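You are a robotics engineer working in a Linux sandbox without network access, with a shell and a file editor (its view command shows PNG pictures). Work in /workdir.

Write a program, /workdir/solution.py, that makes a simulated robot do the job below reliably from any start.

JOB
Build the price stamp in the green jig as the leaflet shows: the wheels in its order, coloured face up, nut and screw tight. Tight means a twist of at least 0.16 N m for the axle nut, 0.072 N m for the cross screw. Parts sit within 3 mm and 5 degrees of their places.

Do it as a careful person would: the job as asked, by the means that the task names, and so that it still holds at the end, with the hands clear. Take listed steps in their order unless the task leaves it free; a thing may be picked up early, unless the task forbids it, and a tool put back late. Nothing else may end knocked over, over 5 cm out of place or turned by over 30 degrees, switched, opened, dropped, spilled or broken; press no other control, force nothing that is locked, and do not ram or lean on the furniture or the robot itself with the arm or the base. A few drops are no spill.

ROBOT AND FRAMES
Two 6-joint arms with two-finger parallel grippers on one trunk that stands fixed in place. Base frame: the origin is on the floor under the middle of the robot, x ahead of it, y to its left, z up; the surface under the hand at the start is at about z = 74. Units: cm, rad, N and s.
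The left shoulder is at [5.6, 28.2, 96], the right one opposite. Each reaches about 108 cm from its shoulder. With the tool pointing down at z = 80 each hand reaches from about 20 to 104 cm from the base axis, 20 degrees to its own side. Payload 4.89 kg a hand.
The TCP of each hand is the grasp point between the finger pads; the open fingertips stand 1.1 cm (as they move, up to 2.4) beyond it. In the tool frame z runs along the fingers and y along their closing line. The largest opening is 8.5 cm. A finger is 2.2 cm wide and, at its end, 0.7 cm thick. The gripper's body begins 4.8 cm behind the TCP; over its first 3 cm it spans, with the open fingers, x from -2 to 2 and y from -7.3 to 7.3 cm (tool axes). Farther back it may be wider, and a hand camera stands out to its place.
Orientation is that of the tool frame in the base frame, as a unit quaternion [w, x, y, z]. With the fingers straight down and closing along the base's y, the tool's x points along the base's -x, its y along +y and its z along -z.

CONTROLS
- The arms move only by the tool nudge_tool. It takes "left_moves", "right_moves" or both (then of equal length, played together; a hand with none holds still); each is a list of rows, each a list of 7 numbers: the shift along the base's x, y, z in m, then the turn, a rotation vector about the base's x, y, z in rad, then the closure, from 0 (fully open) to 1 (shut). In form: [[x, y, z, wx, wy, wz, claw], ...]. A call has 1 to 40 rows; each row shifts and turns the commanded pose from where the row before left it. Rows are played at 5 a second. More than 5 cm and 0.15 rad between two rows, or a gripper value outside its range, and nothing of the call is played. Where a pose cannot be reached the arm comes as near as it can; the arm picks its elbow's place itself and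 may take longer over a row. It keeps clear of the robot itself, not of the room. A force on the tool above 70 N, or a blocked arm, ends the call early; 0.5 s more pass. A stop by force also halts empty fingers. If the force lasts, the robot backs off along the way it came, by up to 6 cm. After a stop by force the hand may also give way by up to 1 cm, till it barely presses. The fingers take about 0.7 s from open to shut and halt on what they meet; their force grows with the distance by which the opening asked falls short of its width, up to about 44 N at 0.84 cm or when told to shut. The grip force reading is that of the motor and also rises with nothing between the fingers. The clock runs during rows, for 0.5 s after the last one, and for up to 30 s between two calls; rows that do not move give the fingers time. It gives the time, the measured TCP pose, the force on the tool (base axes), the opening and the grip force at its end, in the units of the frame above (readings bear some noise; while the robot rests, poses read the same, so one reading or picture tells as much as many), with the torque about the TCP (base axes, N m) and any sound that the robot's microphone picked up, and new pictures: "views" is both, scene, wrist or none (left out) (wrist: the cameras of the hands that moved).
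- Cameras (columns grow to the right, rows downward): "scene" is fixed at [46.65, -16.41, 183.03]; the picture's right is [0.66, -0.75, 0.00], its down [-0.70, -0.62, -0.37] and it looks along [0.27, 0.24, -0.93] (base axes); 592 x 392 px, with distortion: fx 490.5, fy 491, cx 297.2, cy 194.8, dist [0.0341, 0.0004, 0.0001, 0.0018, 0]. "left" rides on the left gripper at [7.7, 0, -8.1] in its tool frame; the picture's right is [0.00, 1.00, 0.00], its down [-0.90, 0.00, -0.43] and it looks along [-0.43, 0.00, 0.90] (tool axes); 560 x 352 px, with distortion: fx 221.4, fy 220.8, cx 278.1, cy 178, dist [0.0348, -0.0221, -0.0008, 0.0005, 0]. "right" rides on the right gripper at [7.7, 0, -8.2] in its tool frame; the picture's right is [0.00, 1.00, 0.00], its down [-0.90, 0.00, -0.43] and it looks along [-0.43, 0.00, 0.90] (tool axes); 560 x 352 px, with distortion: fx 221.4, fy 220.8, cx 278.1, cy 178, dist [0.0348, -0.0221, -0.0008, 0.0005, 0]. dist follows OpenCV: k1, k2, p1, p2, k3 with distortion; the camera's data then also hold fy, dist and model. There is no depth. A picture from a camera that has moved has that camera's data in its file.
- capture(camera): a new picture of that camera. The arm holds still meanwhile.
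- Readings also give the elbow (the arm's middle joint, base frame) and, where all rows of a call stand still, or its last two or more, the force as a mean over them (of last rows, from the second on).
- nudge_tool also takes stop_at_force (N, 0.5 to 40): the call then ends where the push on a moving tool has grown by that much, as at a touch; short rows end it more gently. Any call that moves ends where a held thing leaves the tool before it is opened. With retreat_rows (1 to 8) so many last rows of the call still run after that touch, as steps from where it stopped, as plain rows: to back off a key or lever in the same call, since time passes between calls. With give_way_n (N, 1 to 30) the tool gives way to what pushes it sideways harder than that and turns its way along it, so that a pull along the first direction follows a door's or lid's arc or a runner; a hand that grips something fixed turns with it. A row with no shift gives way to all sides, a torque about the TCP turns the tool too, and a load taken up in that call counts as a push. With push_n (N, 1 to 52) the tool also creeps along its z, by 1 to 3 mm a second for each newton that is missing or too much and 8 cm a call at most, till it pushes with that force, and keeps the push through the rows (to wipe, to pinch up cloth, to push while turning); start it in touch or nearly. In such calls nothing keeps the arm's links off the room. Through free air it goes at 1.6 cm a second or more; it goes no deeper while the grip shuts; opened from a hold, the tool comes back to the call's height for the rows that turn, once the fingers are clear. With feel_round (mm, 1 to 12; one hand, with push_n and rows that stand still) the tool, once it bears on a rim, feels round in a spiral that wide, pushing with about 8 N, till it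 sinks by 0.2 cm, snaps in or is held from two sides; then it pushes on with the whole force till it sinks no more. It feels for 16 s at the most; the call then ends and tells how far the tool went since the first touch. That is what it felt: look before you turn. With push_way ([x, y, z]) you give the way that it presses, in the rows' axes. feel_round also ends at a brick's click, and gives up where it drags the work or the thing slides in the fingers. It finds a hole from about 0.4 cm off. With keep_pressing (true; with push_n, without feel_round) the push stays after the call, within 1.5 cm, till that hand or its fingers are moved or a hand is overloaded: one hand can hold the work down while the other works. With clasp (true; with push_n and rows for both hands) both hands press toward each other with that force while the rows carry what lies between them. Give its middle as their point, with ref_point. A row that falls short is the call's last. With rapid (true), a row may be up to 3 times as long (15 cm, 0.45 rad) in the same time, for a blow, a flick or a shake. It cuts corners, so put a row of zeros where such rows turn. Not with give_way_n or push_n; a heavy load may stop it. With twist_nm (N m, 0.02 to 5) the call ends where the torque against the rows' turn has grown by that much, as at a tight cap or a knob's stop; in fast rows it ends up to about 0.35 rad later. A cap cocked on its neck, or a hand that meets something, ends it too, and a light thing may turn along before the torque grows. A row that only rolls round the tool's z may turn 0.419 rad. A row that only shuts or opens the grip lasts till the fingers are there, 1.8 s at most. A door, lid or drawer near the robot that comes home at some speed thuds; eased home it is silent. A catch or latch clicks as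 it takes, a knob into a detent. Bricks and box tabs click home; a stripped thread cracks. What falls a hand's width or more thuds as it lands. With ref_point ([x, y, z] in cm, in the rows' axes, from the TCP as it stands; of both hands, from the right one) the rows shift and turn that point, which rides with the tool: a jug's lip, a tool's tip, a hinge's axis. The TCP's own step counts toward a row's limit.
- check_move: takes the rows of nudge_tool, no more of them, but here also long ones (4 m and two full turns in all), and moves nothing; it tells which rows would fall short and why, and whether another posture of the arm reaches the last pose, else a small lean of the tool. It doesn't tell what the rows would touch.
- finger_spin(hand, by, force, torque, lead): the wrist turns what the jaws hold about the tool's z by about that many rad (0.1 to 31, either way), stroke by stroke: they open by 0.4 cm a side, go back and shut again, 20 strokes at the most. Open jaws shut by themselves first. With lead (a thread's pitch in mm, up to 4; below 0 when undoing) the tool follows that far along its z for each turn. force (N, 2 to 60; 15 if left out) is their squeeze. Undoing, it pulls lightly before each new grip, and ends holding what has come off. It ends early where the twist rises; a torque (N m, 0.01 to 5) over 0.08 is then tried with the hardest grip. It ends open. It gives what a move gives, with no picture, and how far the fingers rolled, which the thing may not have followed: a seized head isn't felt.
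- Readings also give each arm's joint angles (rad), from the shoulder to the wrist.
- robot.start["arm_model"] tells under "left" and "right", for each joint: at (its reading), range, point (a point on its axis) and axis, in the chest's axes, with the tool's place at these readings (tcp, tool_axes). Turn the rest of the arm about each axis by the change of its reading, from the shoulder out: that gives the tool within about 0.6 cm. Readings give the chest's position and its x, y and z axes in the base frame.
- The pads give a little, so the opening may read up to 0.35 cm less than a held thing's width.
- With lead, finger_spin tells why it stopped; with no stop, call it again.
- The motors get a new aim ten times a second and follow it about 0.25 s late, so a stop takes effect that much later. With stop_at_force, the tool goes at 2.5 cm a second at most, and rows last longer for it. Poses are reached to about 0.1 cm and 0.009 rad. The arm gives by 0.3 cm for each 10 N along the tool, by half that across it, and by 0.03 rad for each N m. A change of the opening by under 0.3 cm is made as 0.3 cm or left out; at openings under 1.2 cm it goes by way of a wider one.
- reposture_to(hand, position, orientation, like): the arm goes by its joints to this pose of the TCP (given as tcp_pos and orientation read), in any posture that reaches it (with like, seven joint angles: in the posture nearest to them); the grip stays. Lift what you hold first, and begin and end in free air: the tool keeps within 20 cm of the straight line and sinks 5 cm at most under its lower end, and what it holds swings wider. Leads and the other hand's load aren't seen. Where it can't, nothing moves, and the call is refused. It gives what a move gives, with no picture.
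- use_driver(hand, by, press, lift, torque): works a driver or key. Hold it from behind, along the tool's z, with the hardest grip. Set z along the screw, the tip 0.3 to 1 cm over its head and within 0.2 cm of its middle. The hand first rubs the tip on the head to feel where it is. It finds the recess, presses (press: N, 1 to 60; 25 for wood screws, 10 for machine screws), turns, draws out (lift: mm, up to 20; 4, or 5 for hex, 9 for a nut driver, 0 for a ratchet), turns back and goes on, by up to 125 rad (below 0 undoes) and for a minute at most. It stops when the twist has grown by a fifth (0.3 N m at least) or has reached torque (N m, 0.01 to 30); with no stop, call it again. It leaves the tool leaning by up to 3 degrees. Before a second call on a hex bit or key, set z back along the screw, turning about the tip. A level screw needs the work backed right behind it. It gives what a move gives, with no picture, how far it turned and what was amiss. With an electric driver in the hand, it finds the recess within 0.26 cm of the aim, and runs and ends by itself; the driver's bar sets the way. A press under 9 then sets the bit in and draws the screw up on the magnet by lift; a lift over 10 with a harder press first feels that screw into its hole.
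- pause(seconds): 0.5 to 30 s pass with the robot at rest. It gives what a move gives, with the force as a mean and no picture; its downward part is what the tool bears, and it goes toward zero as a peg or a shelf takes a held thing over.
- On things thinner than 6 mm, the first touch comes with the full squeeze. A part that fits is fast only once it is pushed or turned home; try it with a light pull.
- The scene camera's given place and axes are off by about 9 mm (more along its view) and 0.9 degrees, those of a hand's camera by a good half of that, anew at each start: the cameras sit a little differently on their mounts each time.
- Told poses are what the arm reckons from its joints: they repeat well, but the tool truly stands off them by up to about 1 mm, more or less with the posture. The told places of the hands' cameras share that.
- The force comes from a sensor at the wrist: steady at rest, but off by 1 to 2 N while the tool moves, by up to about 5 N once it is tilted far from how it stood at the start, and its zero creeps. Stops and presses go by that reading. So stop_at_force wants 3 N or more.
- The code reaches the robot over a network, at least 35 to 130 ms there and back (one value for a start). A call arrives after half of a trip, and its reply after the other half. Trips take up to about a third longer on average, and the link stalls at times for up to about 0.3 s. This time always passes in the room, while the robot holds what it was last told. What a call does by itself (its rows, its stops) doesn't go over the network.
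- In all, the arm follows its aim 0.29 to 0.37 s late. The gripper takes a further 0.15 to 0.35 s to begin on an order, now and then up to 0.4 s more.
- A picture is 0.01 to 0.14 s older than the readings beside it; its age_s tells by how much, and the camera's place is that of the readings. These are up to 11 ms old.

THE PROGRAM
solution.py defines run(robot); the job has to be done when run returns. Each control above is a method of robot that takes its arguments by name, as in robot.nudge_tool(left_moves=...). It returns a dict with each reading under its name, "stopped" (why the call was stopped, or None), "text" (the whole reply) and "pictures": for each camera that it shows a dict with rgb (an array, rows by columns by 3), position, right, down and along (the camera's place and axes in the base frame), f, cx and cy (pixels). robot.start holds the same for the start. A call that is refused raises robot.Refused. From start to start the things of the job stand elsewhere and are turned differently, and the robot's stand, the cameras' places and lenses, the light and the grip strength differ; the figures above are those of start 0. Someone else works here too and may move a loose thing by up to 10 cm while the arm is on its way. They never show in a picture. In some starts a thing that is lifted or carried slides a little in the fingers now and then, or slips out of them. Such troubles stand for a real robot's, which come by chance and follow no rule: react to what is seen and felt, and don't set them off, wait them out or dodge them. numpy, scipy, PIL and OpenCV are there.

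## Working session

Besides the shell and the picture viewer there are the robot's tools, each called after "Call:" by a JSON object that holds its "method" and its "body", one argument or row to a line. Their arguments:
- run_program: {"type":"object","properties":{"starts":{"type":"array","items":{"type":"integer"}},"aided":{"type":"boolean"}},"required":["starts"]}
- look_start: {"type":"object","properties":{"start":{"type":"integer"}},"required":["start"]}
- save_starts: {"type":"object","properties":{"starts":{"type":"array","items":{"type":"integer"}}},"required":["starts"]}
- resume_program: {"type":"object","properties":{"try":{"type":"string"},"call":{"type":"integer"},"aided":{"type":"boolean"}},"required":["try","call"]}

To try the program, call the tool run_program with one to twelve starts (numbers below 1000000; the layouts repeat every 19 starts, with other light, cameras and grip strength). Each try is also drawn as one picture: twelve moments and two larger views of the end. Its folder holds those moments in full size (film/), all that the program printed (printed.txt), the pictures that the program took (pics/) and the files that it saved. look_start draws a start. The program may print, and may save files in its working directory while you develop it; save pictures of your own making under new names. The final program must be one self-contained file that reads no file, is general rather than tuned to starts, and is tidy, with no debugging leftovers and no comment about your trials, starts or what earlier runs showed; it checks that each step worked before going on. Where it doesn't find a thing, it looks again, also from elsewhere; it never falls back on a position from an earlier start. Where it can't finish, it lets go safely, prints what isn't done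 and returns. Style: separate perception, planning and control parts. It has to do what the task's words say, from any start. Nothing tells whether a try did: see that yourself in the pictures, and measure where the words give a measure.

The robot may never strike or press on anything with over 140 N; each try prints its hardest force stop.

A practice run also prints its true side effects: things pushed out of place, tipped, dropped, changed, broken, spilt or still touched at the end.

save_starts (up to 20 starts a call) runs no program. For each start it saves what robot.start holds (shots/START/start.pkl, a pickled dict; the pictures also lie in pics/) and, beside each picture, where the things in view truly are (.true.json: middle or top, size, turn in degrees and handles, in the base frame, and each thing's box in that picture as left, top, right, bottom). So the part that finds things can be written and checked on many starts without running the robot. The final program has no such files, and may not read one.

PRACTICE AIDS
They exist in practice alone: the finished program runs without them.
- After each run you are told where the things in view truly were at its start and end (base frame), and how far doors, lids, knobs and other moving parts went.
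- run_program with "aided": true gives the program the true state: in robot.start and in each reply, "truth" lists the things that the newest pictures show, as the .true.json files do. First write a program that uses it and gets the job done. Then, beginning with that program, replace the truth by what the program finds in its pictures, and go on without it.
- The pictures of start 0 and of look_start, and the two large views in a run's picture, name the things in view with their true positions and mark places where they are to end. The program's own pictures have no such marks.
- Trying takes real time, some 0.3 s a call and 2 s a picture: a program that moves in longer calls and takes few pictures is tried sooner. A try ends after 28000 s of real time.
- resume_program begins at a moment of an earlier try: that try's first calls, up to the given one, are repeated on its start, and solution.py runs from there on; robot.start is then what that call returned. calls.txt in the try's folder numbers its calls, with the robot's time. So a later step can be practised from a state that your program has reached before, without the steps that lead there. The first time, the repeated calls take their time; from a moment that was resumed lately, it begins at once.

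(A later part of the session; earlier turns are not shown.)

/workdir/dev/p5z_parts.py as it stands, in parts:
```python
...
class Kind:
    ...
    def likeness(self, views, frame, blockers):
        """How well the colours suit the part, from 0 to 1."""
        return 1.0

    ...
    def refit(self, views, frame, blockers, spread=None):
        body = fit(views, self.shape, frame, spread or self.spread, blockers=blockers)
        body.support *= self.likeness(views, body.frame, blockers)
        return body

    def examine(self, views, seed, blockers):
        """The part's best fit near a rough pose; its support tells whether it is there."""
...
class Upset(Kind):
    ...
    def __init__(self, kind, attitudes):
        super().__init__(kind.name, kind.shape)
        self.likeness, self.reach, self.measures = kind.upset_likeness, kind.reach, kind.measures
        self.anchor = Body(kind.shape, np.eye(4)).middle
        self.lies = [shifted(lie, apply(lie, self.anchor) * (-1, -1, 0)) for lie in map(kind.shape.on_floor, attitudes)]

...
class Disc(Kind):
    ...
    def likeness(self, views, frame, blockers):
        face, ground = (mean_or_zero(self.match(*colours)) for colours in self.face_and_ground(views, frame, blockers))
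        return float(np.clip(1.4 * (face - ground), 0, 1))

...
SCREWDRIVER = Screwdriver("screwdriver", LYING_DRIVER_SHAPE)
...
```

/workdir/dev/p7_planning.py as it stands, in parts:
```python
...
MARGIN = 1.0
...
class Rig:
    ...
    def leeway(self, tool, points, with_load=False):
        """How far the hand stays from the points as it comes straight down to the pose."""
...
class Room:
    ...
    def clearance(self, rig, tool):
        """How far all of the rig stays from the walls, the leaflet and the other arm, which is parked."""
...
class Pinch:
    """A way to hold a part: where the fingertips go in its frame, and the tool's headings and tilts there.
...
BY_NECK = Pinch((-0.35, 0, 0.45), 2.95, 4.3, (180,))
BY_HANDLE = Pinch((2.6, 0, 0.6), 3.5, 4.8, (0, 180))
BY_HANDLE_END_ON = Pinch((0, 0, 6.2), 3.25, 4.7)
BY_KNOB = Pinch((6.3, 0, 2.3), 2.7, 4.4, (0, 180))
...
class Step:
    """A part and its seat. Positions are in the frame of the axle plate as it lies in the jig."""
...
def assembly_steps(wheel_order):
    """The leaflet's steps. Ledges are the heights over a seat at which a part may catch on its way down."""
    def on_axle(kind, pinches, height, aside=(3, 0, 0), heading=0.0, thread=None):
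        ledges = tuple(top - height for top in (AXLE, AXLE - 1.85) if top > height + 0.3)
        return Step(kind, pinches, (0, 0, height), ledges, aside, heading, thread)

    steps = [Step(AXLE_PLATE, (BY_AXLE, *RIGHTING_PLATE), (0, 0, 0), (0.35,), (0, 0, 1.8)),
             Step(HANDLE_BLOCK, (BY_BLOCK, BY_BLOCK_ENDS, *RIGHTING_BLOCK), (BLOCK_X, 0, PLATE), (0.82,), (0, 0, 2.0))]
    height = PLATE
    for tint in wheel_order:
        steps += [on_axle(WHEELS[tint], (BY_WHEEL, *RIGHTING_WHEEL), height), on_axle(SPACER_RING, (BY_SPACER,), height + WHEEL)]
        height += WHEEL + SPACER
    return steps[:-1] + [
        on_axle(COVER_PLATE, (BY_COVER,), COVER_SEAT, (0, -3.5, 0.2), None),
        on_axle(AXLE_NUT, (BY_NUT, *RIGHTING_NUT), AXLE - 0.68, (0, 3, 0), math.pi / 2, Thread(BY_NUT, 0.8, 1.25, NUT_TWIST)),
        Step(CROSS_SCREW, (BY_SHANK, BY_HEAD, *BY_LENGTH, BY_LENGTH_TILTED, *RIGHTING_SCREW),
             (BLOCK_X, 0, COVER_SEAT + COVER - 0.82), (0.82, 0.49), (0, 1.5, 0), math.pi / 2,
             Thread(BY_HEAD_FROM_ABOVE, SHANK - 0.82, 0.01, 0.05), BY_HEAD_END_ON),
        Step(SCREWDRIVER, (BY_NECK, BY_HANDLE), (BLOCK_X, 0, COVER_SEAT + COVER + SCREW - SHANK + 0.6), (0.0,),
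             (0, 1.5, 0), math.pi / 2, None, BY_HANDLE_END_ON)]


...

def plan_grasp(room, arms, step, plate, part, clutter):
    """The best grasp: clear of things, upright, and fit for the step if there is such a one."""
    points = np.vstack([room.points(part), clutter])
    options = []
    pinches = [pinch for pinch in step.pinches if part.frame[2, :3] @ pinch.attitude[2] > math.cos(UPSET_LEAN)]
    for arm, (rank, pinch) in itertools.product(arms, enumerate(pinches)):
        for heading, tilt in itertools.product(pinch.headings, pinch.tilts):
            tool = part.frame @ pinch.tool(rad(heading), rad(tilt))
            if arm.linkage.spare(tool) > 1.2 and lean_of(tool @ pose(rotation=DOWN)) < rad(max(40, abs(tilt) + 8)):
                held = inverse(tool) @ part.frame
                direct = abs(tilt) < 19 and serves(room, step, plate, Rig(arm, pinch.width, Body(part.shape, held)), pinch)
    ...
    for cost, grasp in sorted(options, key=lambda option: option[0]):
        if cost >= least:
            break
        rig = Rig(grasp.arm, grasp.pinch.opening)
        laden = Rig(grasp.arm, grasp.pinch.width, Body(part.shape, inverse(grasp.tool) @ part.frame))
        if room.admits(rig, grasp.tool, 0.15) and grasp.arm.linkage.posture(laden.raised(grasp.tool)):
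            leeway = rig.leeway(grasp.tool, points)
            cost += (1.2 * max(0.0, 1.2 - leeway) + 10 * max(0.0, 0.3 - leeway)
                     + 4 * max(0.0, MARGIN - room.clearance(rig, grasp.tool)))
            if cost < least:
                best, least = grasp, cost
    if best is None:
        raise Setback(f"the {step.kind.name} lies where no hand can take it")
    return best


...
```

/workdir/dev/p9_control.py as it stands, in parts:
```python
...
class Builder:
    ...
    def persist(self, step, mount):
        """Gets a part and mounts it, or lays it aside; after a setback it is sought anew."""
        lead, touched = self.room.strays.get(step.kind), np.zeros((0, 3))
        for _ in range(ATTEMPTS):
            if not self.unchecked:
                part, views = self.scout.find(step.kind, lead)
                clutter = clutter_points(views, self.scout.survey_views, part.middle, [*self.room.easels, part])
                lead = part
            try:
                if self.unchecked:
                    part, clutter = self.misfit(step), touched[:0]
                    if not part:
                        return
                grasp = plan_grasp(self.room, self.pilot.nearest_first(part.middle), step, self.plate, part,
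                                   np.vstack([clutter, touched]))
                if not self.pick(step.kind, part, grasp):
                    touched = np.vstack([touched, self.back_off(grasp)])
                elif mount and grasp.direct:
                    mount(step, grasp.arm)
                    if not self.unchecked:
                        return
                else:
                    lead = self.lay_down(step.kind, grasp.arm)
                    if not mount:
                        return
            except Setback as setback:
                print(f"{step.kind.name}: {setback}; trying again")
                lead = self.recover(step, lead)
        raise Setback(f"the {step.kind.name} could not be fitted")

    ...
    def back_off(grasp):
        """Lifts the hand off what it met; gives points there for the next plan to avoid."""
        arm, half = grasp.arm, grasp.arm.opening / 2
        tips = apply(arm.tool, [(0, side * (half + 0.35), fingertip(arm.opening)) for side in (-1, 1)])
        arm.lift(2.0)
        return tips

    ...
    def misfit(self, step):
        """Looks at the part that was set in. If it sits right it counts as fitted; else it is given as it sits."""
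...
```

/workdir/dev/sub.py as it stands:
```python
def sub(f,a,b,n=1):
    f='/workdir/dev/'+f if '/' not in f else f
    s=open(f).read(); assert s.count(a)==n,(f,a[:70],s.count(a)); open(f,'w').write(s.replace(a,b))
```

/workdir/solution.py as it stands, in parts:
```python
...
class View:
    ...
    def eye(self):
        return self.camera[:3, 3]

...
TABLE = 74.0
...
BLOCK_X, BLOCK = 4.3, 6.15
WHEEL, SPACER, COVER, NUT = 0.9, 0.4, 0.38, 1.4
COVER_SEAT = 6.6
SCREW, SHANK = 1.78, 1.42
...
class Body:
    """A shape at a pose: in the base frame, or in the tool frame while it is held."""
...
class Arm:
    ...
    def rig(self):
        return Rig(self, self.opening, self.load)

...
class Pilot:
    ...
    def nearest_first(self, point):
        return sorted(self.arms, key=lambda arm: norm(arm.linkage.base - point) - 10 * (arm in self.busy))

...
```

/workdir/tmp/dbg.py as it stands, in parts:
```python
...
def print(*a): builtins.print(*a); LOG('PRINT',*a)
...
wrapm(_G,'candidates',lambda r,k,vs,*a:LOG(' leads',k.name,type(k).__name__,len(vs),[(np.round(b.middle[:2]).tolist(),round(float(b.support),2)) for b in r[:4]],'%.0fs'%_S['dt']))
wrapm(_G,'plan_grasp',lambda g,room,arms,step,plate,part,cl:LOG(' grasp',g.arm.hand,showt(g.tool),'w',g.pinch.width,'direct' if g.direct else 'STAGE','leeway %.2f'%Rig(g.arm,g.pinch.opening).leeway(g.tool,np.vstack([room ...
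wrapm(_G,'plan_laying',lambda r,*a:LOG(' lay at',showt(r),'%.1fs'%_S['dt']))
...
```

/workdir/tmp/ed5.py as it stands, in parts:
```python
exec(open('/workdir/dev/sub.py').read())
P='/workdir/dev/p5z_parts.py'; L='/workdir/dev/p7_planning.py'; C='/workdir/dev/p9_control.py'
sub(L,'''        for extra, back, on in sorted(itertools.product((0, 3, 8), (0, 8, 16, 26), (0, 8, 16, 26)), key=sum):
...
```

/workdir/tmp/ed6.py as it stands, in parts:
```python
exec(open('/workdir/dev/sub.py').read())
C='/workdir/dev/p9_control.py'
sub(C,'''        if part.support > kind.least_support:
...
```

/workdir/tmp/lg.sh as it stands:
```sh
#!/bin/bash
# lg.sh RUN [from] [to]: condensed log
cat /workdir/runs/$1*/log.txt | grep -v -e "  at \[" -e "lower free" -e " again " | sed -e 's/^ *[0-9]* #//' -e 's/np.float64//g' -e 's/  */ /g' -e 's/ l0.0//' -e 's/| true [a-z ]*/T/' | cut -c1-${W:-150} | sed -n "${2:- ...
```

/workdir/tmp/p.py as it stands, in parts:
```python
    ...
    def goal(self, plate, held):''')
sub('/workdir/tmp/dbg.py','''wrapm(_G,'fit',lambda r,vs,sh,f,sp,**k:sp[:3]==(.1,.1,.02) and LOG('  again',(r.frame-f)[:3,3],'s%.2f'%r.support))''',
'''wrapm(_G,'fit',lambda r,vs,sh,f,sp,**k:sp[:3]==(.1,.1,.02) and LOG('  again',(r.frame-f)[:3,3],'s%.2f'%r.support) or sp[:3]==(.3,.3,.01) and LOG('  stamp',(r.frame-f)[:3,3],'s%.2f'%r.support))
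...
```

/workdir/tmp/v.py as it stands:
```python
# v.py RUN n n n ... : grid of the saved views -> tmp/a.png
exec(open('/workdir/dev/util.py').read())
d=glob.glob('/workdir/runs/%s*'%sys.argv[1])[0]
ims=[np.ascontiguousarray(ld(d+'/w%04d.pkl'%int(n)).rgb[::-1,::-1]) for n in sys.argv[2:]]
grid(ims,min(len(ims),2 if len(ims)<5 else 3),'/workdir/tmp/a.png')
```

```bash
cd /workdir; for s in 69; do echo == $s; W=175 tmp/lg.sh 040_start$s | tail -n +8 | grep -v -e "lower touch" -e " lay at" -e STEP | head -100; done
```

```text
== 69
82 seen handle block 1 [69.58 -6.8 74.42] y74.6 l17.3 z [0.08 0.29 0.95] s0.86 [80, 82] T[70.6, -3.1, 76.5] y75.0 l18
82 grasp right [70.05 -5.08 80.13] h75 t17 w 2.6 direct leeway 1.08 2594 0.4s
93 shut right 2.6 gf 23.2
99 TRIAL handle block turn
105 seen handle block 1 [62.89 2.63 74.48] y-90.4 l17.6 z [-0. -0.3 0.95] s0.94 [103, 105] T[62.9, -1.3, 76.5] y-90.0 l18
105 grasp right [64.38 0.61 80.83] h8 t54 w 3.2 STAGE leeway 1.79 2 0.0s
116 shut right 3.2 gf 23.4
128 seen handle block 2 [61.88 6.86 75.25] y-59.8 l90.2 z [-0.86 -0.5 -0. ] s0.94 [126, 128] T[60.8, 2.6, 75.4] y-60.0 l90
132 seen handle block 2 [61.87 6.86 75.27] y-59.7 l90.1 z [-0.86 -0.5 -0. ] s0.88 [126, 128, 130, 132] T[60.8, 2.6, 75.4] y-60.0 l90
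132 grasp left [62.61 7.34 76.81] h30 t50 w 3.2 STAGE leeway 1.83 43 0.0s
144 shut left 3.2 gf 24.3
146 STOP nudge_tool stopped in row 5 (left hand): the held thing left the tool; the commanded pose is now the measured one
146 PRINT trial failed handle block it slipped out of the fingers
147 TRIAL handle block (0, 0)
153 leads handle block HandleBlock 2 [([64.0, 5.0], 0.46)] 2s
157 seen handle block 2 [67.09 8.89 75.35] y-68.9 l90.7 z [-0.93 -0.36 -0.01] s0.74 [155, 157] T[65.3, 4.8, 75.4] y-69.0 l90
163 seen handle block 2 [67.09 8.89 75.32] y-68.9 l90.6 z [-0.93 -0.36 -0.01] s0.86 [155, 157, 160, 163] T[65.3, 4.8, 75.4] y-69.0 l90
163 grasp left [60.85 6.5 76.76] h-159 t39 w 3.2 STAGE leeway 2.96 398 0.0s
172 shut left 3.2 gf 23.6
175 TEXT heard: thud
182 leads handle block HandleBlock 2 [([76.0, -11.0], 0.42), ([68.0, -29.0], 0.37)] 3s
187 seen handle block 2 [70.51 -4.25 73.07] y-55.2 l7.1 z [ 0.02 -0.12 0.99] s0.55 [185, 187] T[72.5, -7.3, 75.4] y-55.0 l90
187 grasp right [70.61 -4.98 78.99] h-55 t7 w 2.6 direct leeway 0.56 2489 0.6s
197 shut right 0.0 gf 18.7
198 PRINT handle block: the fingers did not shut on the part as planned; trying again
204 seen handle block 2 [67.72 -6.6 75.24] y-55.7 l89.7 z [0.83 0.56 0.01] s0.89 [202, 204] T[72.1, -7.5, 75.4] y-55.0 l90
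208 seen handle block 2 [72.8 -3.12 75.28] y-55.5 l90.2 z [-0.82 -0.57 -0. ] s0.86 [202, 204, 206, 208] T[72.1, -7.5, 75.4] y-55.0 l90
208 grasp right [67.29 -6.87 76.76] h35 t38 w 3.2 STAGE leeway 2.06 1348 0.0s
219 shut right 3.2 gf 24.1
231 seen handle block 2 [62.35 2.93 74.46] y-120.2 l17.7 z [-0.15 -0.26 0.95] s0.92 [229, 231] T[60.4, -0.5, 76.5] y-121.0 l18
231 grasp right [61.45 1.35 80.15] h60 t18 w 2.6 direct leeway 7.35 0 0.3s
242 shut right 2.6 gf 23.9
243 RIGHTED handle block
258 TRIAL handle block (60, -40)
264 seen handle block 2 [52.82 -5.31 74.41] y-89.6 l17.6 z [ 0. -0.3 0.95] s0.95 [262, 264] T[52.9, -9.3, 76.5] y-90.0 l18
264 grasp right [52.84 -7.11 80.11] h90 t18 w 2.6 direct leeway 1.06 17 0.5s
275 shut right 2.6 gf 24.0
278 TEXT heard: thud
285 leads handle block HandleBlock 2 [([66.0, -15.0], 0.58), ([68.0, -26.0], 0.31), ([87.0, 12.0], 0.0)] 3s
289 seen handle block 2 [ 63.12 -11.77 75.42] y-95.6 l90.0 z [ 1. -0.1 0. ] s0.81 [287, 289] T[65.9, -15.2, 75.9] y-96.0 l90
293 seen handle block 2 [ 63.1 -11.8 75.48] y-95.7 l89.8 z [ 1. -0.1 0. ] s0.82 [287, 289, 291, 293] T[65.9, -15.2, 75.9] y-96.0 l90
293 grasp right [ 68.99 -12.21 76.81] h-6 t8 w 3.2 STAGE leeway -0.03 458 0.1s
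301 shut right 3.2 gf 23.2
303 STOP nudge_tool stopped in row 5 (right hand): the held thing left the tool; the commanded pose is now the measured one
303 PRINT handle block: it slipped out of the fingers; trying again
310 leads handle block HandleBlock 2 [([62.0, -15.0], 0.41), ([73.0, -29.0], 0.24), ([85.0, 11.0], 0.01)] 4s
314 seen handle block 2 [ 66.64 -12.27 75.27] y-103.5 l90.0 z [-0.97 0.23 0. ] s0.86 [312, 314] T[62.9, -14.7, 75.4] y-104.0 l90
318 seen handle block 2 [ 66.63 -12.29 75.29] y-103.6 l90.1 z [-0.97 0.23 -0. ] s0.82 [312, 314, 316, 318] T[62.9, -14.7, 75.4] y-104.0 l90
318 grasp right [ 60.16 -10.7 76.78] h167 t38 w 3.2 STAGE leeway -0.20 301 0.1s
327 PRINT handle block: it is no longer where it was seen; trying again
333 seen handle block 2 [ 69.31 -14.82 74.15] y-162.6 l5.9 z [-0.1 -0.01 0.99] s0.00 [331, 333] T[69.3, -20.7, 75.5] y-86.0 l0
333 leads handle block HandleBlock 1 [([58.0, -6.0], 0.44), ([68.0, -31.0], 0.27)] 1s
337 leads handle block HandleBlock 2 [([59.0, -6.0], 0.64), ([69.0, -32.0], 0.17), ([85.0, 11.0], 0.02)] 4s
341 seen handle block 2 [63.14 -5.3 75.24] y-132.7 l89.8 z [-0.73 0.68 0. ] s0.90 [339, 341] T[58.8, -5.6, 75.4] y-133.0 l90
345 seen handle block 2 [63.14 -5.3 75.25] y-132.6 l89.7 z [-0.74 0.68 0.01] s0.85 [339, 341, 343, 345] T[58.8, -5.6, 75.4] y-133.0 l90
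345 grasp right [58.27 -0.76 76.8 ] h138 t38 w 3.2 STAGE leeway 9.00 0 0.0s
355 shut right 3.2 gf 23.8
367 seen handle block 2 [62.14 2.1 74.47] y119.6 l17.7 z [-0.15 0.26 0.95] s0.92 [365, 367] T[60.2, 5.5, 76.5] y120.0 l18
367 grasp right [61.23 3.68 80.16] h120 t18 w 2.6 direct leeway 4.45 175 0.3s
378 shut right 2.6 gf 23.9
379 RIGHTED handle block
```

```bash
cd /workdir; for s in 66 60; do echo == $s; W=165 tmp/lg.sh 040_start$s | tail -n +8 | grep -v -e "lower touch" -e " lay at" -e STEP -e shut -e grasp | head -100; done
```

```text
== 66
78 TRIAL red wheel turn
78 leads red wheel Wheel 12 [([74.0, 20.0], 0.82), ([67.0, -31.0], 0.13), ([68.0, -30.0], 0.07), ([69.0, -35.0], 0.0)] 4s
83 seen red wheel 1 [74.24 20.41 74.5 ] y24.6 z [-0. 0. 1.] s0.93 [81, 83] T[74.3, 20.4, 74.9] y97.0 l0
106 seen red wheel 1 [55.67 -4.43 74. ] y-59.8 z [-0. 0. 1.] s0.86 [104, 106] T[55.7, -4.5, 74.4] y12.0 l0
129 seen red wheel 2 [55.21 -6.46 75.84] y-121.3 l89.6 z [-0.86 0.5 0.01] s0.74 [127, 129] T[54.8, -6.2, 76.0] y-120.0 l90
133 seen red wheel 2 [55.19 -6.44 75.93] y60.5 l89.8 z [-0.86 0.5 0. ] s0.76 [127, 129, 131, 133] T[54.8, -6.2, 76.0] y-120.0 l90
157 leads red wheel Wheel 2 [([68.0, -30.0], 0.17), ([68.0, -32.0], 0.06)] 1s
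157 leads red wheel Upset 2 [([54.0, -5.0], 0.96), ([67.0, -19.0], 0.47), ([70.0, -13.0], 0.4), ([71.0, -16.0], 0.31)] 40s
161 seen red wheel 2 [53.86 -4.51 74.77] y-77.0 l179.4 z [ 0.01 0.01 -1. ] s0.96 [159, 161] T[53.8, -4.5, 74.4] y67.0 l180
167 seen red wheel 2 [53.84 -4.52 74.82] y103.7 l179.6 z [-0. 0. -1.] s0.96 [159, 161, 164, 167] T[53.8, -4.5, 74.4] y67.0 l180
189 seen red wheel 2 [53.63 -3.33 75.82] y115.5 l88.9 z [0.87 0.5 0.02] s0.83 [187, 189] T[54.0, -3.2, 76.0] y119.0 l90
193 seen red wheel 2 [53.6 -3.37 75.91] y-59.7 l89.7 z [0.87 0.49 0.01] s0.79 [187, 189, 191, 193] T[54.0, -3.2, 76.0] y119.0 l90
214 seen red wheel 2 [55.58 -3.25 75.78] y-57.4 l89.6 z [0.85 0.52 0.01] s0.82 [212, 214] T[55.9, -3.0, 76.0] y-59.0 l90
218 seen red wheel 2 [55.53 -3.25 75.92] y118.2 l89.4 z [0.86 0.51 0.01] s0.83 [212, 214, 216, 218] T[55.9, -3.0, 76.0] y-59.0 l90
242 seen red wheel 2 [53.77 -4.58 74. ] y-148.8 z [-0. -0. 1.] s0.83 [240, 242] T[53.8, -4.6, 74.4] y32.0 l0
254 RIGHTED red wheel
259 TRIAL red wheel (0, -50)
265 seen red wheel 2 [55.73 -4.47 74. ] y-119.5 z [-0. -0. 1.] s0.91 [263, 265] T[55.8, -4.5, 74.4] y61.0 l0
286 leads red wheel Wheel 2 [([48.0, 7.0], 0.94), ([68.0, -29.0], 0.17)] 1s
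290 seen red wheel 2 [47.66 7.24 74. ] y26.4 z [-0. -0. 1.] s0.88 [288, 290] T[47.7, 7.2, 74.4] y-45.0 l0
302 RIGHTED red wheel
307 TRIAL red wheel (0, -25)
313 seen red wheel 2 [55.83 -4.55 74. ] y-60.3 z [-0. 0. 1.] s0.84 [311, 313] T[55.9, -4.5, 74.4] y-131.0 l0
327 TEXT heard: thud
334 leads red wheel Wheel 2 [([52.0, -5.0], 0.78), ([68.0, -30.0], 0.21)] 1s
338 seen red wheel 2 [51.98 -4.96 74. ] y9.8 z [-0. -0. 1.] s0.88 [336, 338] T[52.0, -5.0, 74.4] y-170.0 l0
347 RIGHTED red wheel
== 60
78 TRIAL axle nut turn
78 leads axle nut Disc 12 [([66.0, -42.0], 0.95), ([52.0, 9.0], 0.51), ([60.0, 1.0], 0.5)] 4s
82 seen axle nut 1 [ 65.92 -41.75 74. ] y30.2 z [0. 0. 1.] s0.99 [80, 82] T[65.9, -41.8, 74.7] y-29.0 l0
105 seen axle nut 1 [44.82 4.53 74. ] y-122.6 z [-0. 0. 1.] s0.95 [103, 105] T[44.8, 4.5, 74.7] y-179.0 l0
128 seen axle nut 2 [45.12 5.25 75.34] y96.7 l90.9 z [-0.87 -0.49 -0.02] s0.77 [126, 128] T[44.5, 4.9, 75.4] y120.0 l90
134 seen axle nut 2 [45.12 5.24 75.36] y82.4 l91.1 z [-0.87 -0.49 -0.02] s0.96 [126, 128, 131, 134] T[44.5, 4.9, 75.4] y120.0 l90
158 leads axle nut Disc 2 [([45.0, 5.0], 0.86), ([59.0, 2.0], 0.42), ([52.0, 10.0], 0.4)] 1s
162 seen axle nut 2 [44.75 4.53 75.35] y-161.7 l179.5 z [ 0. -0.01 -1. ] s0.98 [160, 162] T[44.8, 4.5, 74.7] y-46.0 l180
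168 seen axle nut 2 [44.76 4.53 75.36] y-139.9 l179.9 z [-0. -0. -1.] s0.94 [160, 162, 165, 168] T[44.8, 4.5, 74.7] y-46.0 l180
191 seen axle nut 2 [45.59 3.71 75.34] y-167.1 l89.7 z [-0.87 0.49 0.01] s0.79 [189, 191] T[44.7, 4.3, 75.4] y-120.0 l90
197 seen axle nut 2 [44.06 4.62 75.33] y31.6 l89.8 z [ 0.86 -0.5 0. ] s0.87 [189, 191, 194, 197] T[44.7, 4.3, 75.4] y-120.0 l90
221 seen axle nut 2 [44.9 4.59 74. ] y-130.2 z [0. 0. 1.] s0.98 [219, 221] T[44.9, 4.6, 74.7] y48.0 l0
233 RIGHTED axle nut
238 TRIAL axle nut (0, 0)
244 seen axle nut 2 [44.85 4.51 74. ] y-117.4 z [-0. -0. 1.] s0.98 [242, 244] T[44.8, 4.5, 74.7] y59.0 l0
258 TEXT heard: thud
265 leads axle nut Disc 2 [([44.0, -4.0], 0.98), ([52.0, 10.0], 0.63), ([60.0, 1.0], 0.53)] 1s
269 seen axle nut 2 [44.21 -3.82 74. ] y1.1 z [0. 0. 1.] s0.97 [267, 269] T[44.2, -3.9, 74.7] y18.0 l0
281 RIGHTED axle nut
286 TRIAL axle nut (0, -45)
292 seen axle nut 2 [44.77 4.48 74. ] y-44.1 z [-0. -0. 1.] s0.97 [290, 292] T[44.8, 4.5, 74.7] y-45.0 l0
305 TEXT heard: thud
312 leads axle nut Disc 2 [([33.0, 4.0], 0.9), ([52.0, 10.0], 0.64), ([60.0, 1.0], 0.64)] 1s
316 seen axle nut 2 [32.85 4.51 75.34] y128.8 l179.7 z [-0. 0.01 -1. ] s0.97 [314, 316] T[32.8, 4.5, 74.7] y-108.0 l180
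322 seen axle nut 2 [32.86 4.51 75.36] y42.0 l179.7 z [-0. 0. -1.] s0.96 [314, 316, 319, 322] T[32.8, 4.5, 74.7] y-108.0 l180
343 seen axle nut 2 [45.83 4.89 75.41] y32.3 l90.6 z [-0.88 -0.48 -0.01] s0.83 [341, 343] T[44.9, 4.3, 75.4] y-61.0 l90
349 seen axle nut 2 [44.27 4.02 75.38] y111.2 l89.4 z [0.88 0.48 0.01] s0.82 [341, 343, 346, 349] T[44.9, 4.3, 75.4] y-61.0 l90
373 seen axle nut 2 [44.75 4.53 74. ] y162.5 z [0. 0. 1.] s0.95 [371, 373] T[44.8, 4.5, 74.7] y132.0 l0
382 RIGHTED axle nut
```

```bash
cd /workdir; for s in 58; do echo == $s; W=165 tmp/lg.sh 040_start$s | tail -n +8 | grep -v -e "lower touch" -e STEP  | awk 'NR<60 || NR>105' | head -110; done
```

```text
== 58
78 TRIAL cover plate (0, 0)
78 leads cover plate Plate 12 [([69.0, -9.0], 0.91), ([69.0, -9.0], 0.59), ([66.0, -6.0], 0.49), ([82.0, 42.0], 0.49)] 17s
82 seen cover plate 1 [69.22 -6.26 75.3 ] y-91.2 z [ 0. -0. 1.] s0.75 [80, 82] T[69.3, -8.6, 75.5] y-91.0 l0
82 grasp right [69.17 -8.5 77.84] h89 t10 w 3.0 STAGE leeway 0.31 771 0.6s
90 shut right 3.0 gf 34.4
91 lay at [54.69 13.52 76.45] h60 t10 0.6s
93 TEXT heard: thud
99 leads cover plate Plate 2 [([54.0, 13.0], 0.97), ([54.0, 13.0], 0.72), ([71.0, -18.0], 0.61), ([68.0, -4.0], 0.49)] 5s
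103 seen cover plate 1 [56.62 13.61 74. ] y-172.8 z [-0. -0. 1.] s0.99 [101, 103] T[54.4, 13.4, 74.2] y-173.0 l0
103 grasp left [54.34 13.33 76.38] h7 t0 w 3.0 direct leeway 0.94 0 0.1s
114 shut left 3.0 gf 32.5
115 RIGHTED cover plate
115 lay at [54.67 13.52 76.38] h60 t0 0.8s
120 TRIAL cover plate (0, -45)
126 seen cover plate 1 [55.72 15.53 74. ] y-119.9 z [ 0. -0. 1.] s0.97 [124, 126] T[54.6, 13.6, 74.2] y-120.0 l0
126 grasp left [54.57 13.54 76.38] h60 t0 w 3.0 direct leeway 2.48 0 0.1s
137 shut left 3.0 gf 34.0
138 lay at [54.65 13.46 76.37] h60 t0 0.7s
147 leads cover plate Plate 2 [([52.0, 13.0], 0.98), ([52.0, 13.0], 0.71), ([71.0, -18.0], 0.55), ([68.0, -4.0], 0.52)] 6s
151 seen cover plate 1 [54.1 12.73 74. ] y168.4 z [-0. -0. 1.] s0.99 [149, 151] T[51.9, 13.2, 74.2] y168.0 l0
151 grasp left [51.85 13.19 76.38] h-12 t0 w 3.0 direct leeway 1.77 0 0.0s
162 shut left 3.0 gf 34.2
163 RIGHTED cover plate
163 lay at [54.65 13.45 76.37] h60 t0 0.8s
168 TRIAL screwdriver (0, 0)
168 leads screwdriver Screwdriver 12 [([69.0, -20.0], 0.78), ([81.0, 10.0], 0.07), ([97.0, 35.0], 0.07), ([79.0, 53.0], 0.04)] 13s
175 seen screwdriver 1 [ 68.91 -19.98 74.5 ] y87.2 l0.2 z [0. 0. 1.] s0.74 [173, 175] T[69.1, -20.1, 76.1] y-91.0 l0
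175 grasp right [ 68.89 -20.32 77.3 ] h-93 t0 w 2.95 direct leeway 1.12 392 0.0s
186 shut right 2.9 gf 33.3
187 lay at [46.07 -4.7 76.85] h-30 t0 0.8s
189 TEXT heard: thud
196 leads screwdriver Screwdriver 2 [([63.0, -5.0], 0.6)] 1s
200 seen screwdriver 1 [62.79 -5.14 74. ] y-91.7 l0.2 z [-0. -0. 1.] s0.74 [198, 200] T[62.7, -5.1, 75.8] y91.0 l20
200 grasp right [62.8 -4.8 76.8] h88 t0 w 2.95 direct leeway 0.09 338 0.4s
208 shut right 3.04 gf 34.0
209 RIGHTED screwdriver
209 lay at [46.1 -4.73 76.89] h-30 t0 0.8s
214 TRIAL screwdriver (0, -45)
220 seen screwdriver 1 [45.41 -5.22 74. ] y152.9 l0.5 z [-0.01 0. 1. ] s0.81 [218, 220] T[45.6, -5.3, 75.6] y-26.0 l0
220 grasp right [45.7 -5.37 76.8 ] h-27 t1 w 2.95 direct leeway 1.65 489 0.0s
231 shut right 2.9 gf 33.8
232 lay at [46.08 -4.71 76.83] h-30 t0 0.7s
234 TEXT heard: thud
241 leads screwdriver Screwdriver 2 [([51.0, -3.0], 0.82)] 1s
245 seen screwdriver 1 [51.29 -3.43 74. ] y152.3 l0.1 z [-0. 0. 1.] s0.82 [243, 245] T[51.5, -3.5, 75.6] y-27.0 l0
245 grasp right [51.6 -3.59 76.8 ] h-28 t0 w 2.95 direct leeway -0.37 835 0.9s
262 seen screwdriver 1 [51.26 -3.44 74. ] y152.4 l0.1 z [ 0. -0. 1.] s0.80 [260, 262] T[51.5, -3.5, 75.6] y-27.0 l0
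262 grasp right [51.57 -3.61 76.8 ] h-28 t0 w 2.95 direct leeway -0.39 847 0.6s
279 seen screwdriver 1 [51.29 -3.42 74. ] y152.5 l0.1 z [-0. 0. 1.] s0.79 [277, 279] T[51.5, -3.5, 75.6] y-27.0 l0
279 grasp right [51.6 -3.58 76.8 ] h-28 t0 w 2.95 direct leeway -0.37 829 0.6s
293 seen screwdriver 1 [51.27 -3.45 74. ] y152.3 l0.1 z [-0. 0. 1.] s0.73 [291, 293] T[51.5, -3.5, 75.6] y-27.0 l0
293 grasp right [51.58 -3.61 76.8 ] h-28 t0 w 2.95 direct leeway -0.39 833 0.9s
307 seen screwdriver 1 [51.29 -3.45 74. ] y152.4 l0.2 z [-0. 0. 1.] s0.72 [305, 307] T[51.5, -3.5, 75.6] y-27.0 l0
307 grasp right [51.59 -3.6 76.8 ] h-28 t0 w 2.95 direct leeway -0.38 825 0.9s
324 seen screwdriver 1 [51.27 -3.42 74. ] y152.5 l0.1 z [-0. 0. 1.] s0.85 [322, 324] T[51.5, -3.5, 75.6] y-27.0 l0
324 grasp right [51.58 -3.58 76.8 ] h-28 t0 w 2.95 direct leeway -0.37 815 0.9s
341 seen screwdriver 1 [51.26 -3.44 74. ] y152.1 l0.1 z [-0. 0. 1.] s0.77 [339, 341] T[51.5, -3.5, 75.6] y-27.0 l0
341 grasp right [51.57 -3.61 76.8 ] h-28 t0 w 2.95 direct leeway -0.39 805 1.0s
358 seen screwdriver 1 [51.29 -3.43 74. ] y152.4 l0.3 z [-0. 0. 1.] s0.81 [356, 358] T[51.5, -3.5, 75.6] y-27.0 l0
636 shut left 2.51 gf 33.6
637 RIGHTED spacer
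637 lay at [45.8 7.45 76.41] h-120 t0 0.6s
```

```bash
cd /workdir; export OMP_NUM_THREADS=1; W=165 tmp/lg.sh 040_start58 | sed -n '/^245 seen/,/^279 seen/p' | head -20;  W=165 tmp/lg.sh 040_start58 | sed -n '/TRIAL cross/,$p' | grep -e seen -e RIGHT -e leads; python tmp/v.py 040_start58 243 245 200 198
```

```text
245 seen screwdriver 1 [51.29 -3.43 74. ] y152.3 l0.1 z [-0. 0. 1.] s0.82 [243, 245] T[51.5, -3.5, 75.6] y-27.0 l0
245 grasp right [51.6 -3.59 76.8 ] h-28 t0 w 2.95 direct leeway -0.37 835 0.9s
255 lower touch [51.59 -3.62 78.52] over last 1.72 op 4.29
262 seen screwdriver 1 [51.26 -3.44 74. ] y152.4 l0.1 z [ 0. -0. 1.] s0.80 [260, 262] T[51.5, -3.5, 75.6] y-27.0 l0
262 grasp right [51.57 -3.61 76.8 ] h-28 t0 w 2.95 direct leeway -0.39 847 0.6s
272 lower touch [51.57 -3.57 78.5 ] over last 1.70 op 4.32
279 seen screwdriver 1 [51.29 -3.42 74. ] y152.5 l0.1 z [-0. 0. 1.] s0.79 [277, 279] T[51.5, -3.5, 75.6] y-27.0 l0
494 leads cross screw Screw 12 [([59.0, -32.0], 0.64), ([81.0, 26.0], 0.24), ([82.0, 43.0], 0.19), ([55.0, -5.0], 0.16)] 23s
501 seen cross screw 1 [ 59.01 -32.09 74. ] y-108.0 z [0. 0. 1.] s0.67 [498, 501] T[59.2, -32.3, 74.3] y126.0 l80
524 seen cross screw 1 [57.64 -4.58 74. ] y-177.0 z [0. 0. 1.] s0.68 [521, 524] T[57.8, -4.6, 74.3] y-57.0 l80
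547 leads cross screw Screw 2 [([46.0, 8.0], 0.51), ([55.0, -6.0], 0.22), ([51.0, -2.0], 0.12), ([50.0, -4.0], 0.07)] 5s
554 seen cross screw 2 [45.68 7.85 74.97] y97.1 l98.1 z [-0.14 -0.98 -0.14] s0.87 [551, 554] T[45.6, 7.5, 74.9] y-139.0 l180
560 seen cross screw 2 [45.66 7.17 74.91] y-71.1 l101.8 z [-0.15 0.97 -0.2 ] s0.79 [551, 554, 557, 560] T[45.6, 7.5, 74.9] y-139.0 l180
582 seen cross screw 2 [45.08 7.86 74. ] y-26.0 z [ 0. -0. 1.] s0.79 [579, 582] T[45.1, 7.9, 74.3] y-119.0 l79
595 RIGHTED cross screw
600 leads spacer Spacer 12 [([81.0, 44.0], 0.91), ([81.0, 38.0], 0.89), ([81.0, 33.0], 0.88), ([81.0, 27.0], 0.86)] 10s
605 seen spacer 1 [81.41 44.14 75.3 ] y23.1 z [ 0. -0. 1.] s0.87 [603, 605] T[81.4, 44.2, 75.5] y-90.0 l0
624 leads spacer Spacer 2 [([36.0, 7.0], 0.99), ([66.0, -4.0], 0.14), ([65.0, -7.0], 0.13), ([64.0, -14.0], 0.1)] 4s
628 seen spacer 1 [35.79 7.35 74. ] y30.9 z [ 0. -0. 1.] s0.94 [626, 628] T[35.8, 7.4, 74.2] y-107.0 l0
637 RIGHTED spacer
```

View /workdir/tmp/a.png

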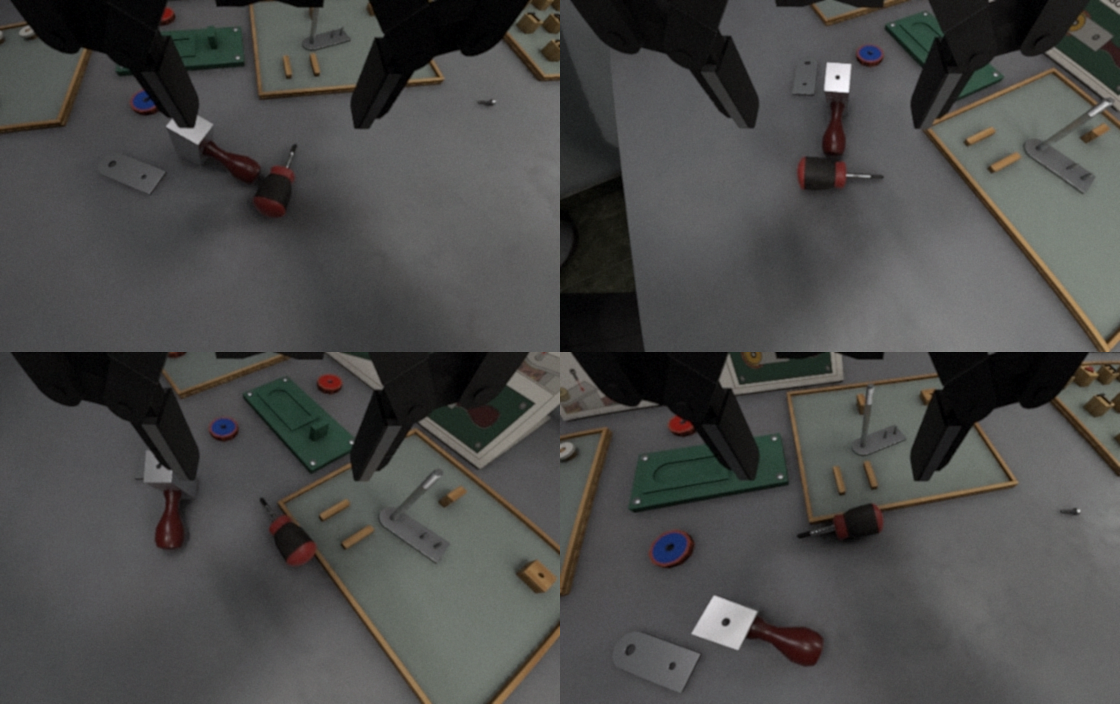

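```bash
cd /workdir; export OMP_NUM_THREADS=1; cat > tmp/ed7.py <<'E'
exec(open('/workdir/dev/sub.py').read())
P='/workdir/dev/p5z_parts.py'; L='/workdir/dev/p7_planning.py'; C='/workdir/dev/p9_control.py'
sub(L,'''BY_HANDLE_END_ON =''','''BY_HANDLE_ENDS = Pinch((2.1, 0, 1.7), 5.05, 6.2, (90, 270), tilts=(0,))
BY_HANDLE_END_ON =''')
sub(L,'''Step(SCREWDRIVER, (BY_NECK, BY_HANDLE), (BLOCK_X, 0, COVER_SEAT + COVER + SCREW - SHANK + 0.6), (0.0,),
             (0, 1.5, 0), math.pi / 2, None, BY_HANDLE_END_ON)]''','''Step(SCREWDRIVER, (BY_NECK, BY_HANDLE, BY_HANDLE_ENDS), (BLOCK_X, 0, COVER_SEAT + COVER + SCREW - SHANK + 0.6),
             (0.0,), (0, 1.5, 0), math.pi / 2, None, BY_HANDLE_END_ON)]''')
sub(L,'''def plan_grasp(room, arms, step, plate, part, clutter):
    """The best grasp: clear of things, upright, and fit for the step if there is such a one."""
    points = np.vstack([room.points(part), clutter])''','''def plan_grasp(room, arms, step, plate, part, clutter, touched):
    """The best grasp: clear of what was seen or touched, upright, and fit for the step if there is such a one."""
    points = np.vstack([room.points(part), clutter, *touched])''')
sub(L,'''                     + 4 * max(0.0, MARGIN - room.clearance(rig, grasp.tool)))''','''                     + 4 * max(0.0, MARGIN - room.clearance(rig, grasp.tool))
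                     + sum(2 * (rig.leeway(grasp.tool, tips) < 0.15) for tips in touched))''')
sub(C,'''lead, touched = self.room.strays.get(step.kind), np.zeros((0, 3))''','''lead, touched = self.room.strays.get(step.kind), []''')
sub(C,'''part, clutter = self.misfit(step), touched[:0]''','''part, clutter = self.misfit(step), np.zeros((0, 3))''')
sub(C,'''                grasp = plan_grasp(self.room, self.pilot.nearest_first(part.middle), step, self.plate, part,
                                   np.vstack([clutter, touched]))''','''                arms = self.pilot.nearest_first(part.middle)
                grasp = plan_grasp(self.room, arms, step, self.plate, part, clutter, touched)''')
sub(C,'''touched = np.vstack([touched, self.back_off(grasp)])''','''touched.append(self.back_off(grasp))''')
sub(P,'''        self.anchor = Body(kind.shape, np.eye(4)).middle
''','''        self.anchor = kind.anchor if kind.anchor.any() else Body(kind.shape, np.eye(4)).middle
''')
sub(P,'''        body.support *= self.likeness(views, body.frame, blockers)
        return body

    def examine(''','''        body.support *= self.likeness(views, body.frame, blockers) * (body.points[:, 2].min() > TABLE - 0.8)
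        return body

    def examine(''')
sub('/workdir/tmp/dbg.py','lambda g,room,arms,step,plate,part,cl:','lambda g,room,arms,step,plate,part,cl,tc:')
E
python tmp/ed7.py; grep -h "left the tool" runs/0[23]*/log.txt runs/04*/log.txt | sed 's/.*stopped in/ /' | cut -c1-30 | sort | uniq -c; dev/mk.sh; awk 'length>120{print FILENAME":"FNR": "length}' solution.py | wc -l; python - <<'E'
import ast,re
src=open('/workdir/solution.py').read(); t=ast.parse(src)
names=set()
for n in ast.walk(t):
    if isinstance(n,(ast.FunctionDef,ast.ClassDef)): names.add(n.name)
for n in t.body:
    if isinstance(n,ast.Assign):
        for x in ast.walk(n):
            if isinstance(x,ast.Name) and isinstance(x.ctx,ast.Store): names.add(x.id)
    if isinstance(n,(ast.Import,ast.ImportFrom)): names|={a.asname or a.name for a in n.names}
for n in ast.walk(t):
    if isinstance(n,ast.Attribute) and isinstance(n.ctx,ast.Store): names.add(n.attr)
print([n for n in names if len(re.findall(r'\b'+n+r'\b',src))<2])
E
awk 'length>120{print FNR": "$0}' solution.py; head -20 solution.py; cat dev/mk.sh
```

```text
      1   row 1 (left hand): the held 
      1   row 10 (left hand): the held
      1   row 11 (left hand): the held
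      3   row 11 (right hand): the hel
      1   row 14 (right hand): the hel
      1   row 15 (left hand): the held
      1   row 15 (right hand): the hel
      4   row 2 (right hand): the held
      1   row 3 (left hand): the held 
      1   row 4 (left hand): the held 
     15   row 4 (right hand): the held
      5   row 5 (left hand): the held 
      6   row 5 (right hand): the held
      2   row 6 (left hand): the held 
      1   row 7 (left hand): the held 
      1   row 8 (left hand): the held 
      1   row 9 (left hand): the held 
20
[]
303: DRIVER_HANDLE = [(4.27, 1.16), (4.5, 1.42), (5.37, 1.32), (6.32, 1.67), (7.83, 1.75), (8.55, 1.78), (9.07, 1.38), (9.38, 0.77)]
342:     Shape(turned(DRIVER_SHAFT, frame, spacing=0.1) + turned(DRIVER_HANDLE, frame, rounded_square(2.5) * (0.95, 1), rims=(2, 5)))
344: LEAFLET_SHAPE = Shape([Solid(*(apply(SHEET, at_height(rectangle(-21, 21, 0, 30), z)) for z in (-0.05, 0)), spacing=0.6)])
607:     hidden = [body.hides(view.eye, far, 0.15) for body in (Body(hand_shape(round(view.opening, 1)), view.tool), *blockers)]
790:         shifts = shift_grid(self.reach, self.reach / 4, np.array(self.floors_at(views, seed, blockers)) - self.floors[0])
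834:                    for guess in best_guesses(views, self.shape, self.turned_round(lie, seed[:3, 3]), shifts, 3, blockers,
1070:         return plan.patches(np.maximum(red, black) * both, lambda x, y: np.maximum(abs(x) - 2.4, abs(y) - 1.6), 3.0, 0.35,
1124:         seen = fit([view], load.shape, inverse(view.tool) @ guess, (0.05, 0.05, 0, 0, 0, 0), held=True, reaches=(1.5,) * 3)
1358:             first, last = (shifted(rig.raised(tool, CRUISE + extra), -EX * far) for tool, far in ((start, back), (goal, on)))
1540:         steps += [on_axle(WHEELS[tint], (BY_WHEEL, *RIGHTING_WHEEL), height), on_axle(SPACER_RING, (BY_SPACER,), height + WHEEL)]
1544:         on_axle(AXLE_NUT, (BY_NUT, *RIGHTING_NUT), AXLE - 0.68, (0, 3, 0), math.pi / 2, Thread(BY_NUT, 0.8, 1.25, NUT_TWIST)),
1583:                 direct = abs(tilt) < 19 and serves(room, step, plate, Rig(arm, pinch.width, Body(part.shape, held)), pinch)
1612:         turns, rest = (60, 90, 120), rig.load.shape.on_floor(tool_axes(0, rad(rig.arm.pinch.laying_tilt)) @ rig.load.frame[:3, :3])
1801:           "right": [(-25, -5, 0, 0), (-2, -8, 0, 0), (-2, -28, 0, 0), (8, -38, 0, 20), (-2, -46, 0, 0), (-25, -35, 0, 0)]}
1841:             tools = (viewpoint(self.room, arm, middle + EY * aside, rad(heading), distance + further, rad(tilt), CRUISE + 1)
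1853:             tool = viewpoint(self.room, arm, apply(leaflet @ SHEET, (x, 25, 1)), rad(heading), distance, rad(48), CRUISE)
1916:                 yield from (body for body in candidates(way, views, blockers, self.room.holds)[:4] if body.support > 0.33)
1940:          for radius, start in ((1, 0), (1.73, 30), (2, 0)) for angle in np.radians(start + np.array([0, 180, 60, 240, 120, 300]))]
1977:         if plate_step.kind.shape.depth(apply(inverse(self.plate), self.room.strays[HANDLE_BLOCK].points) * (1, 1, 0.05)).max() > -1.5:
2270:             self.pinch_knob(level_pose((*block.frame[:2, 3], stamp[BLOCK_SHAPE].frame[2, 3]), yaw_of(block.frame) + turn))
import contextlib
import functools
import itertools
import math
from dataclasses import dataclass, field

import cv2
import numpy as np
from scipy import ndimage
from scipy.spatial import cKDTree
from scipy.spatial.distance import cdist
from scipy.spatial.transform import Rotation

# ======================================================================================
# Geometry (cm, rad; poses are 4x4 matrices)
# ======================================================================================

EX, EY, EZ = np.eye(3)
DOWN = np.diag([-1.0, 1.0, -1.0])
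rad = math.radians
#!/bin/bash
# mk.sh tail.py : parts + an experiment -> solution.py
cd /workdir; cat dev/p[0-9]*_*.py "$@" > solution.py; python3 -c "import ast;ast.parse(open('/workdir/solution.py').read())"
```

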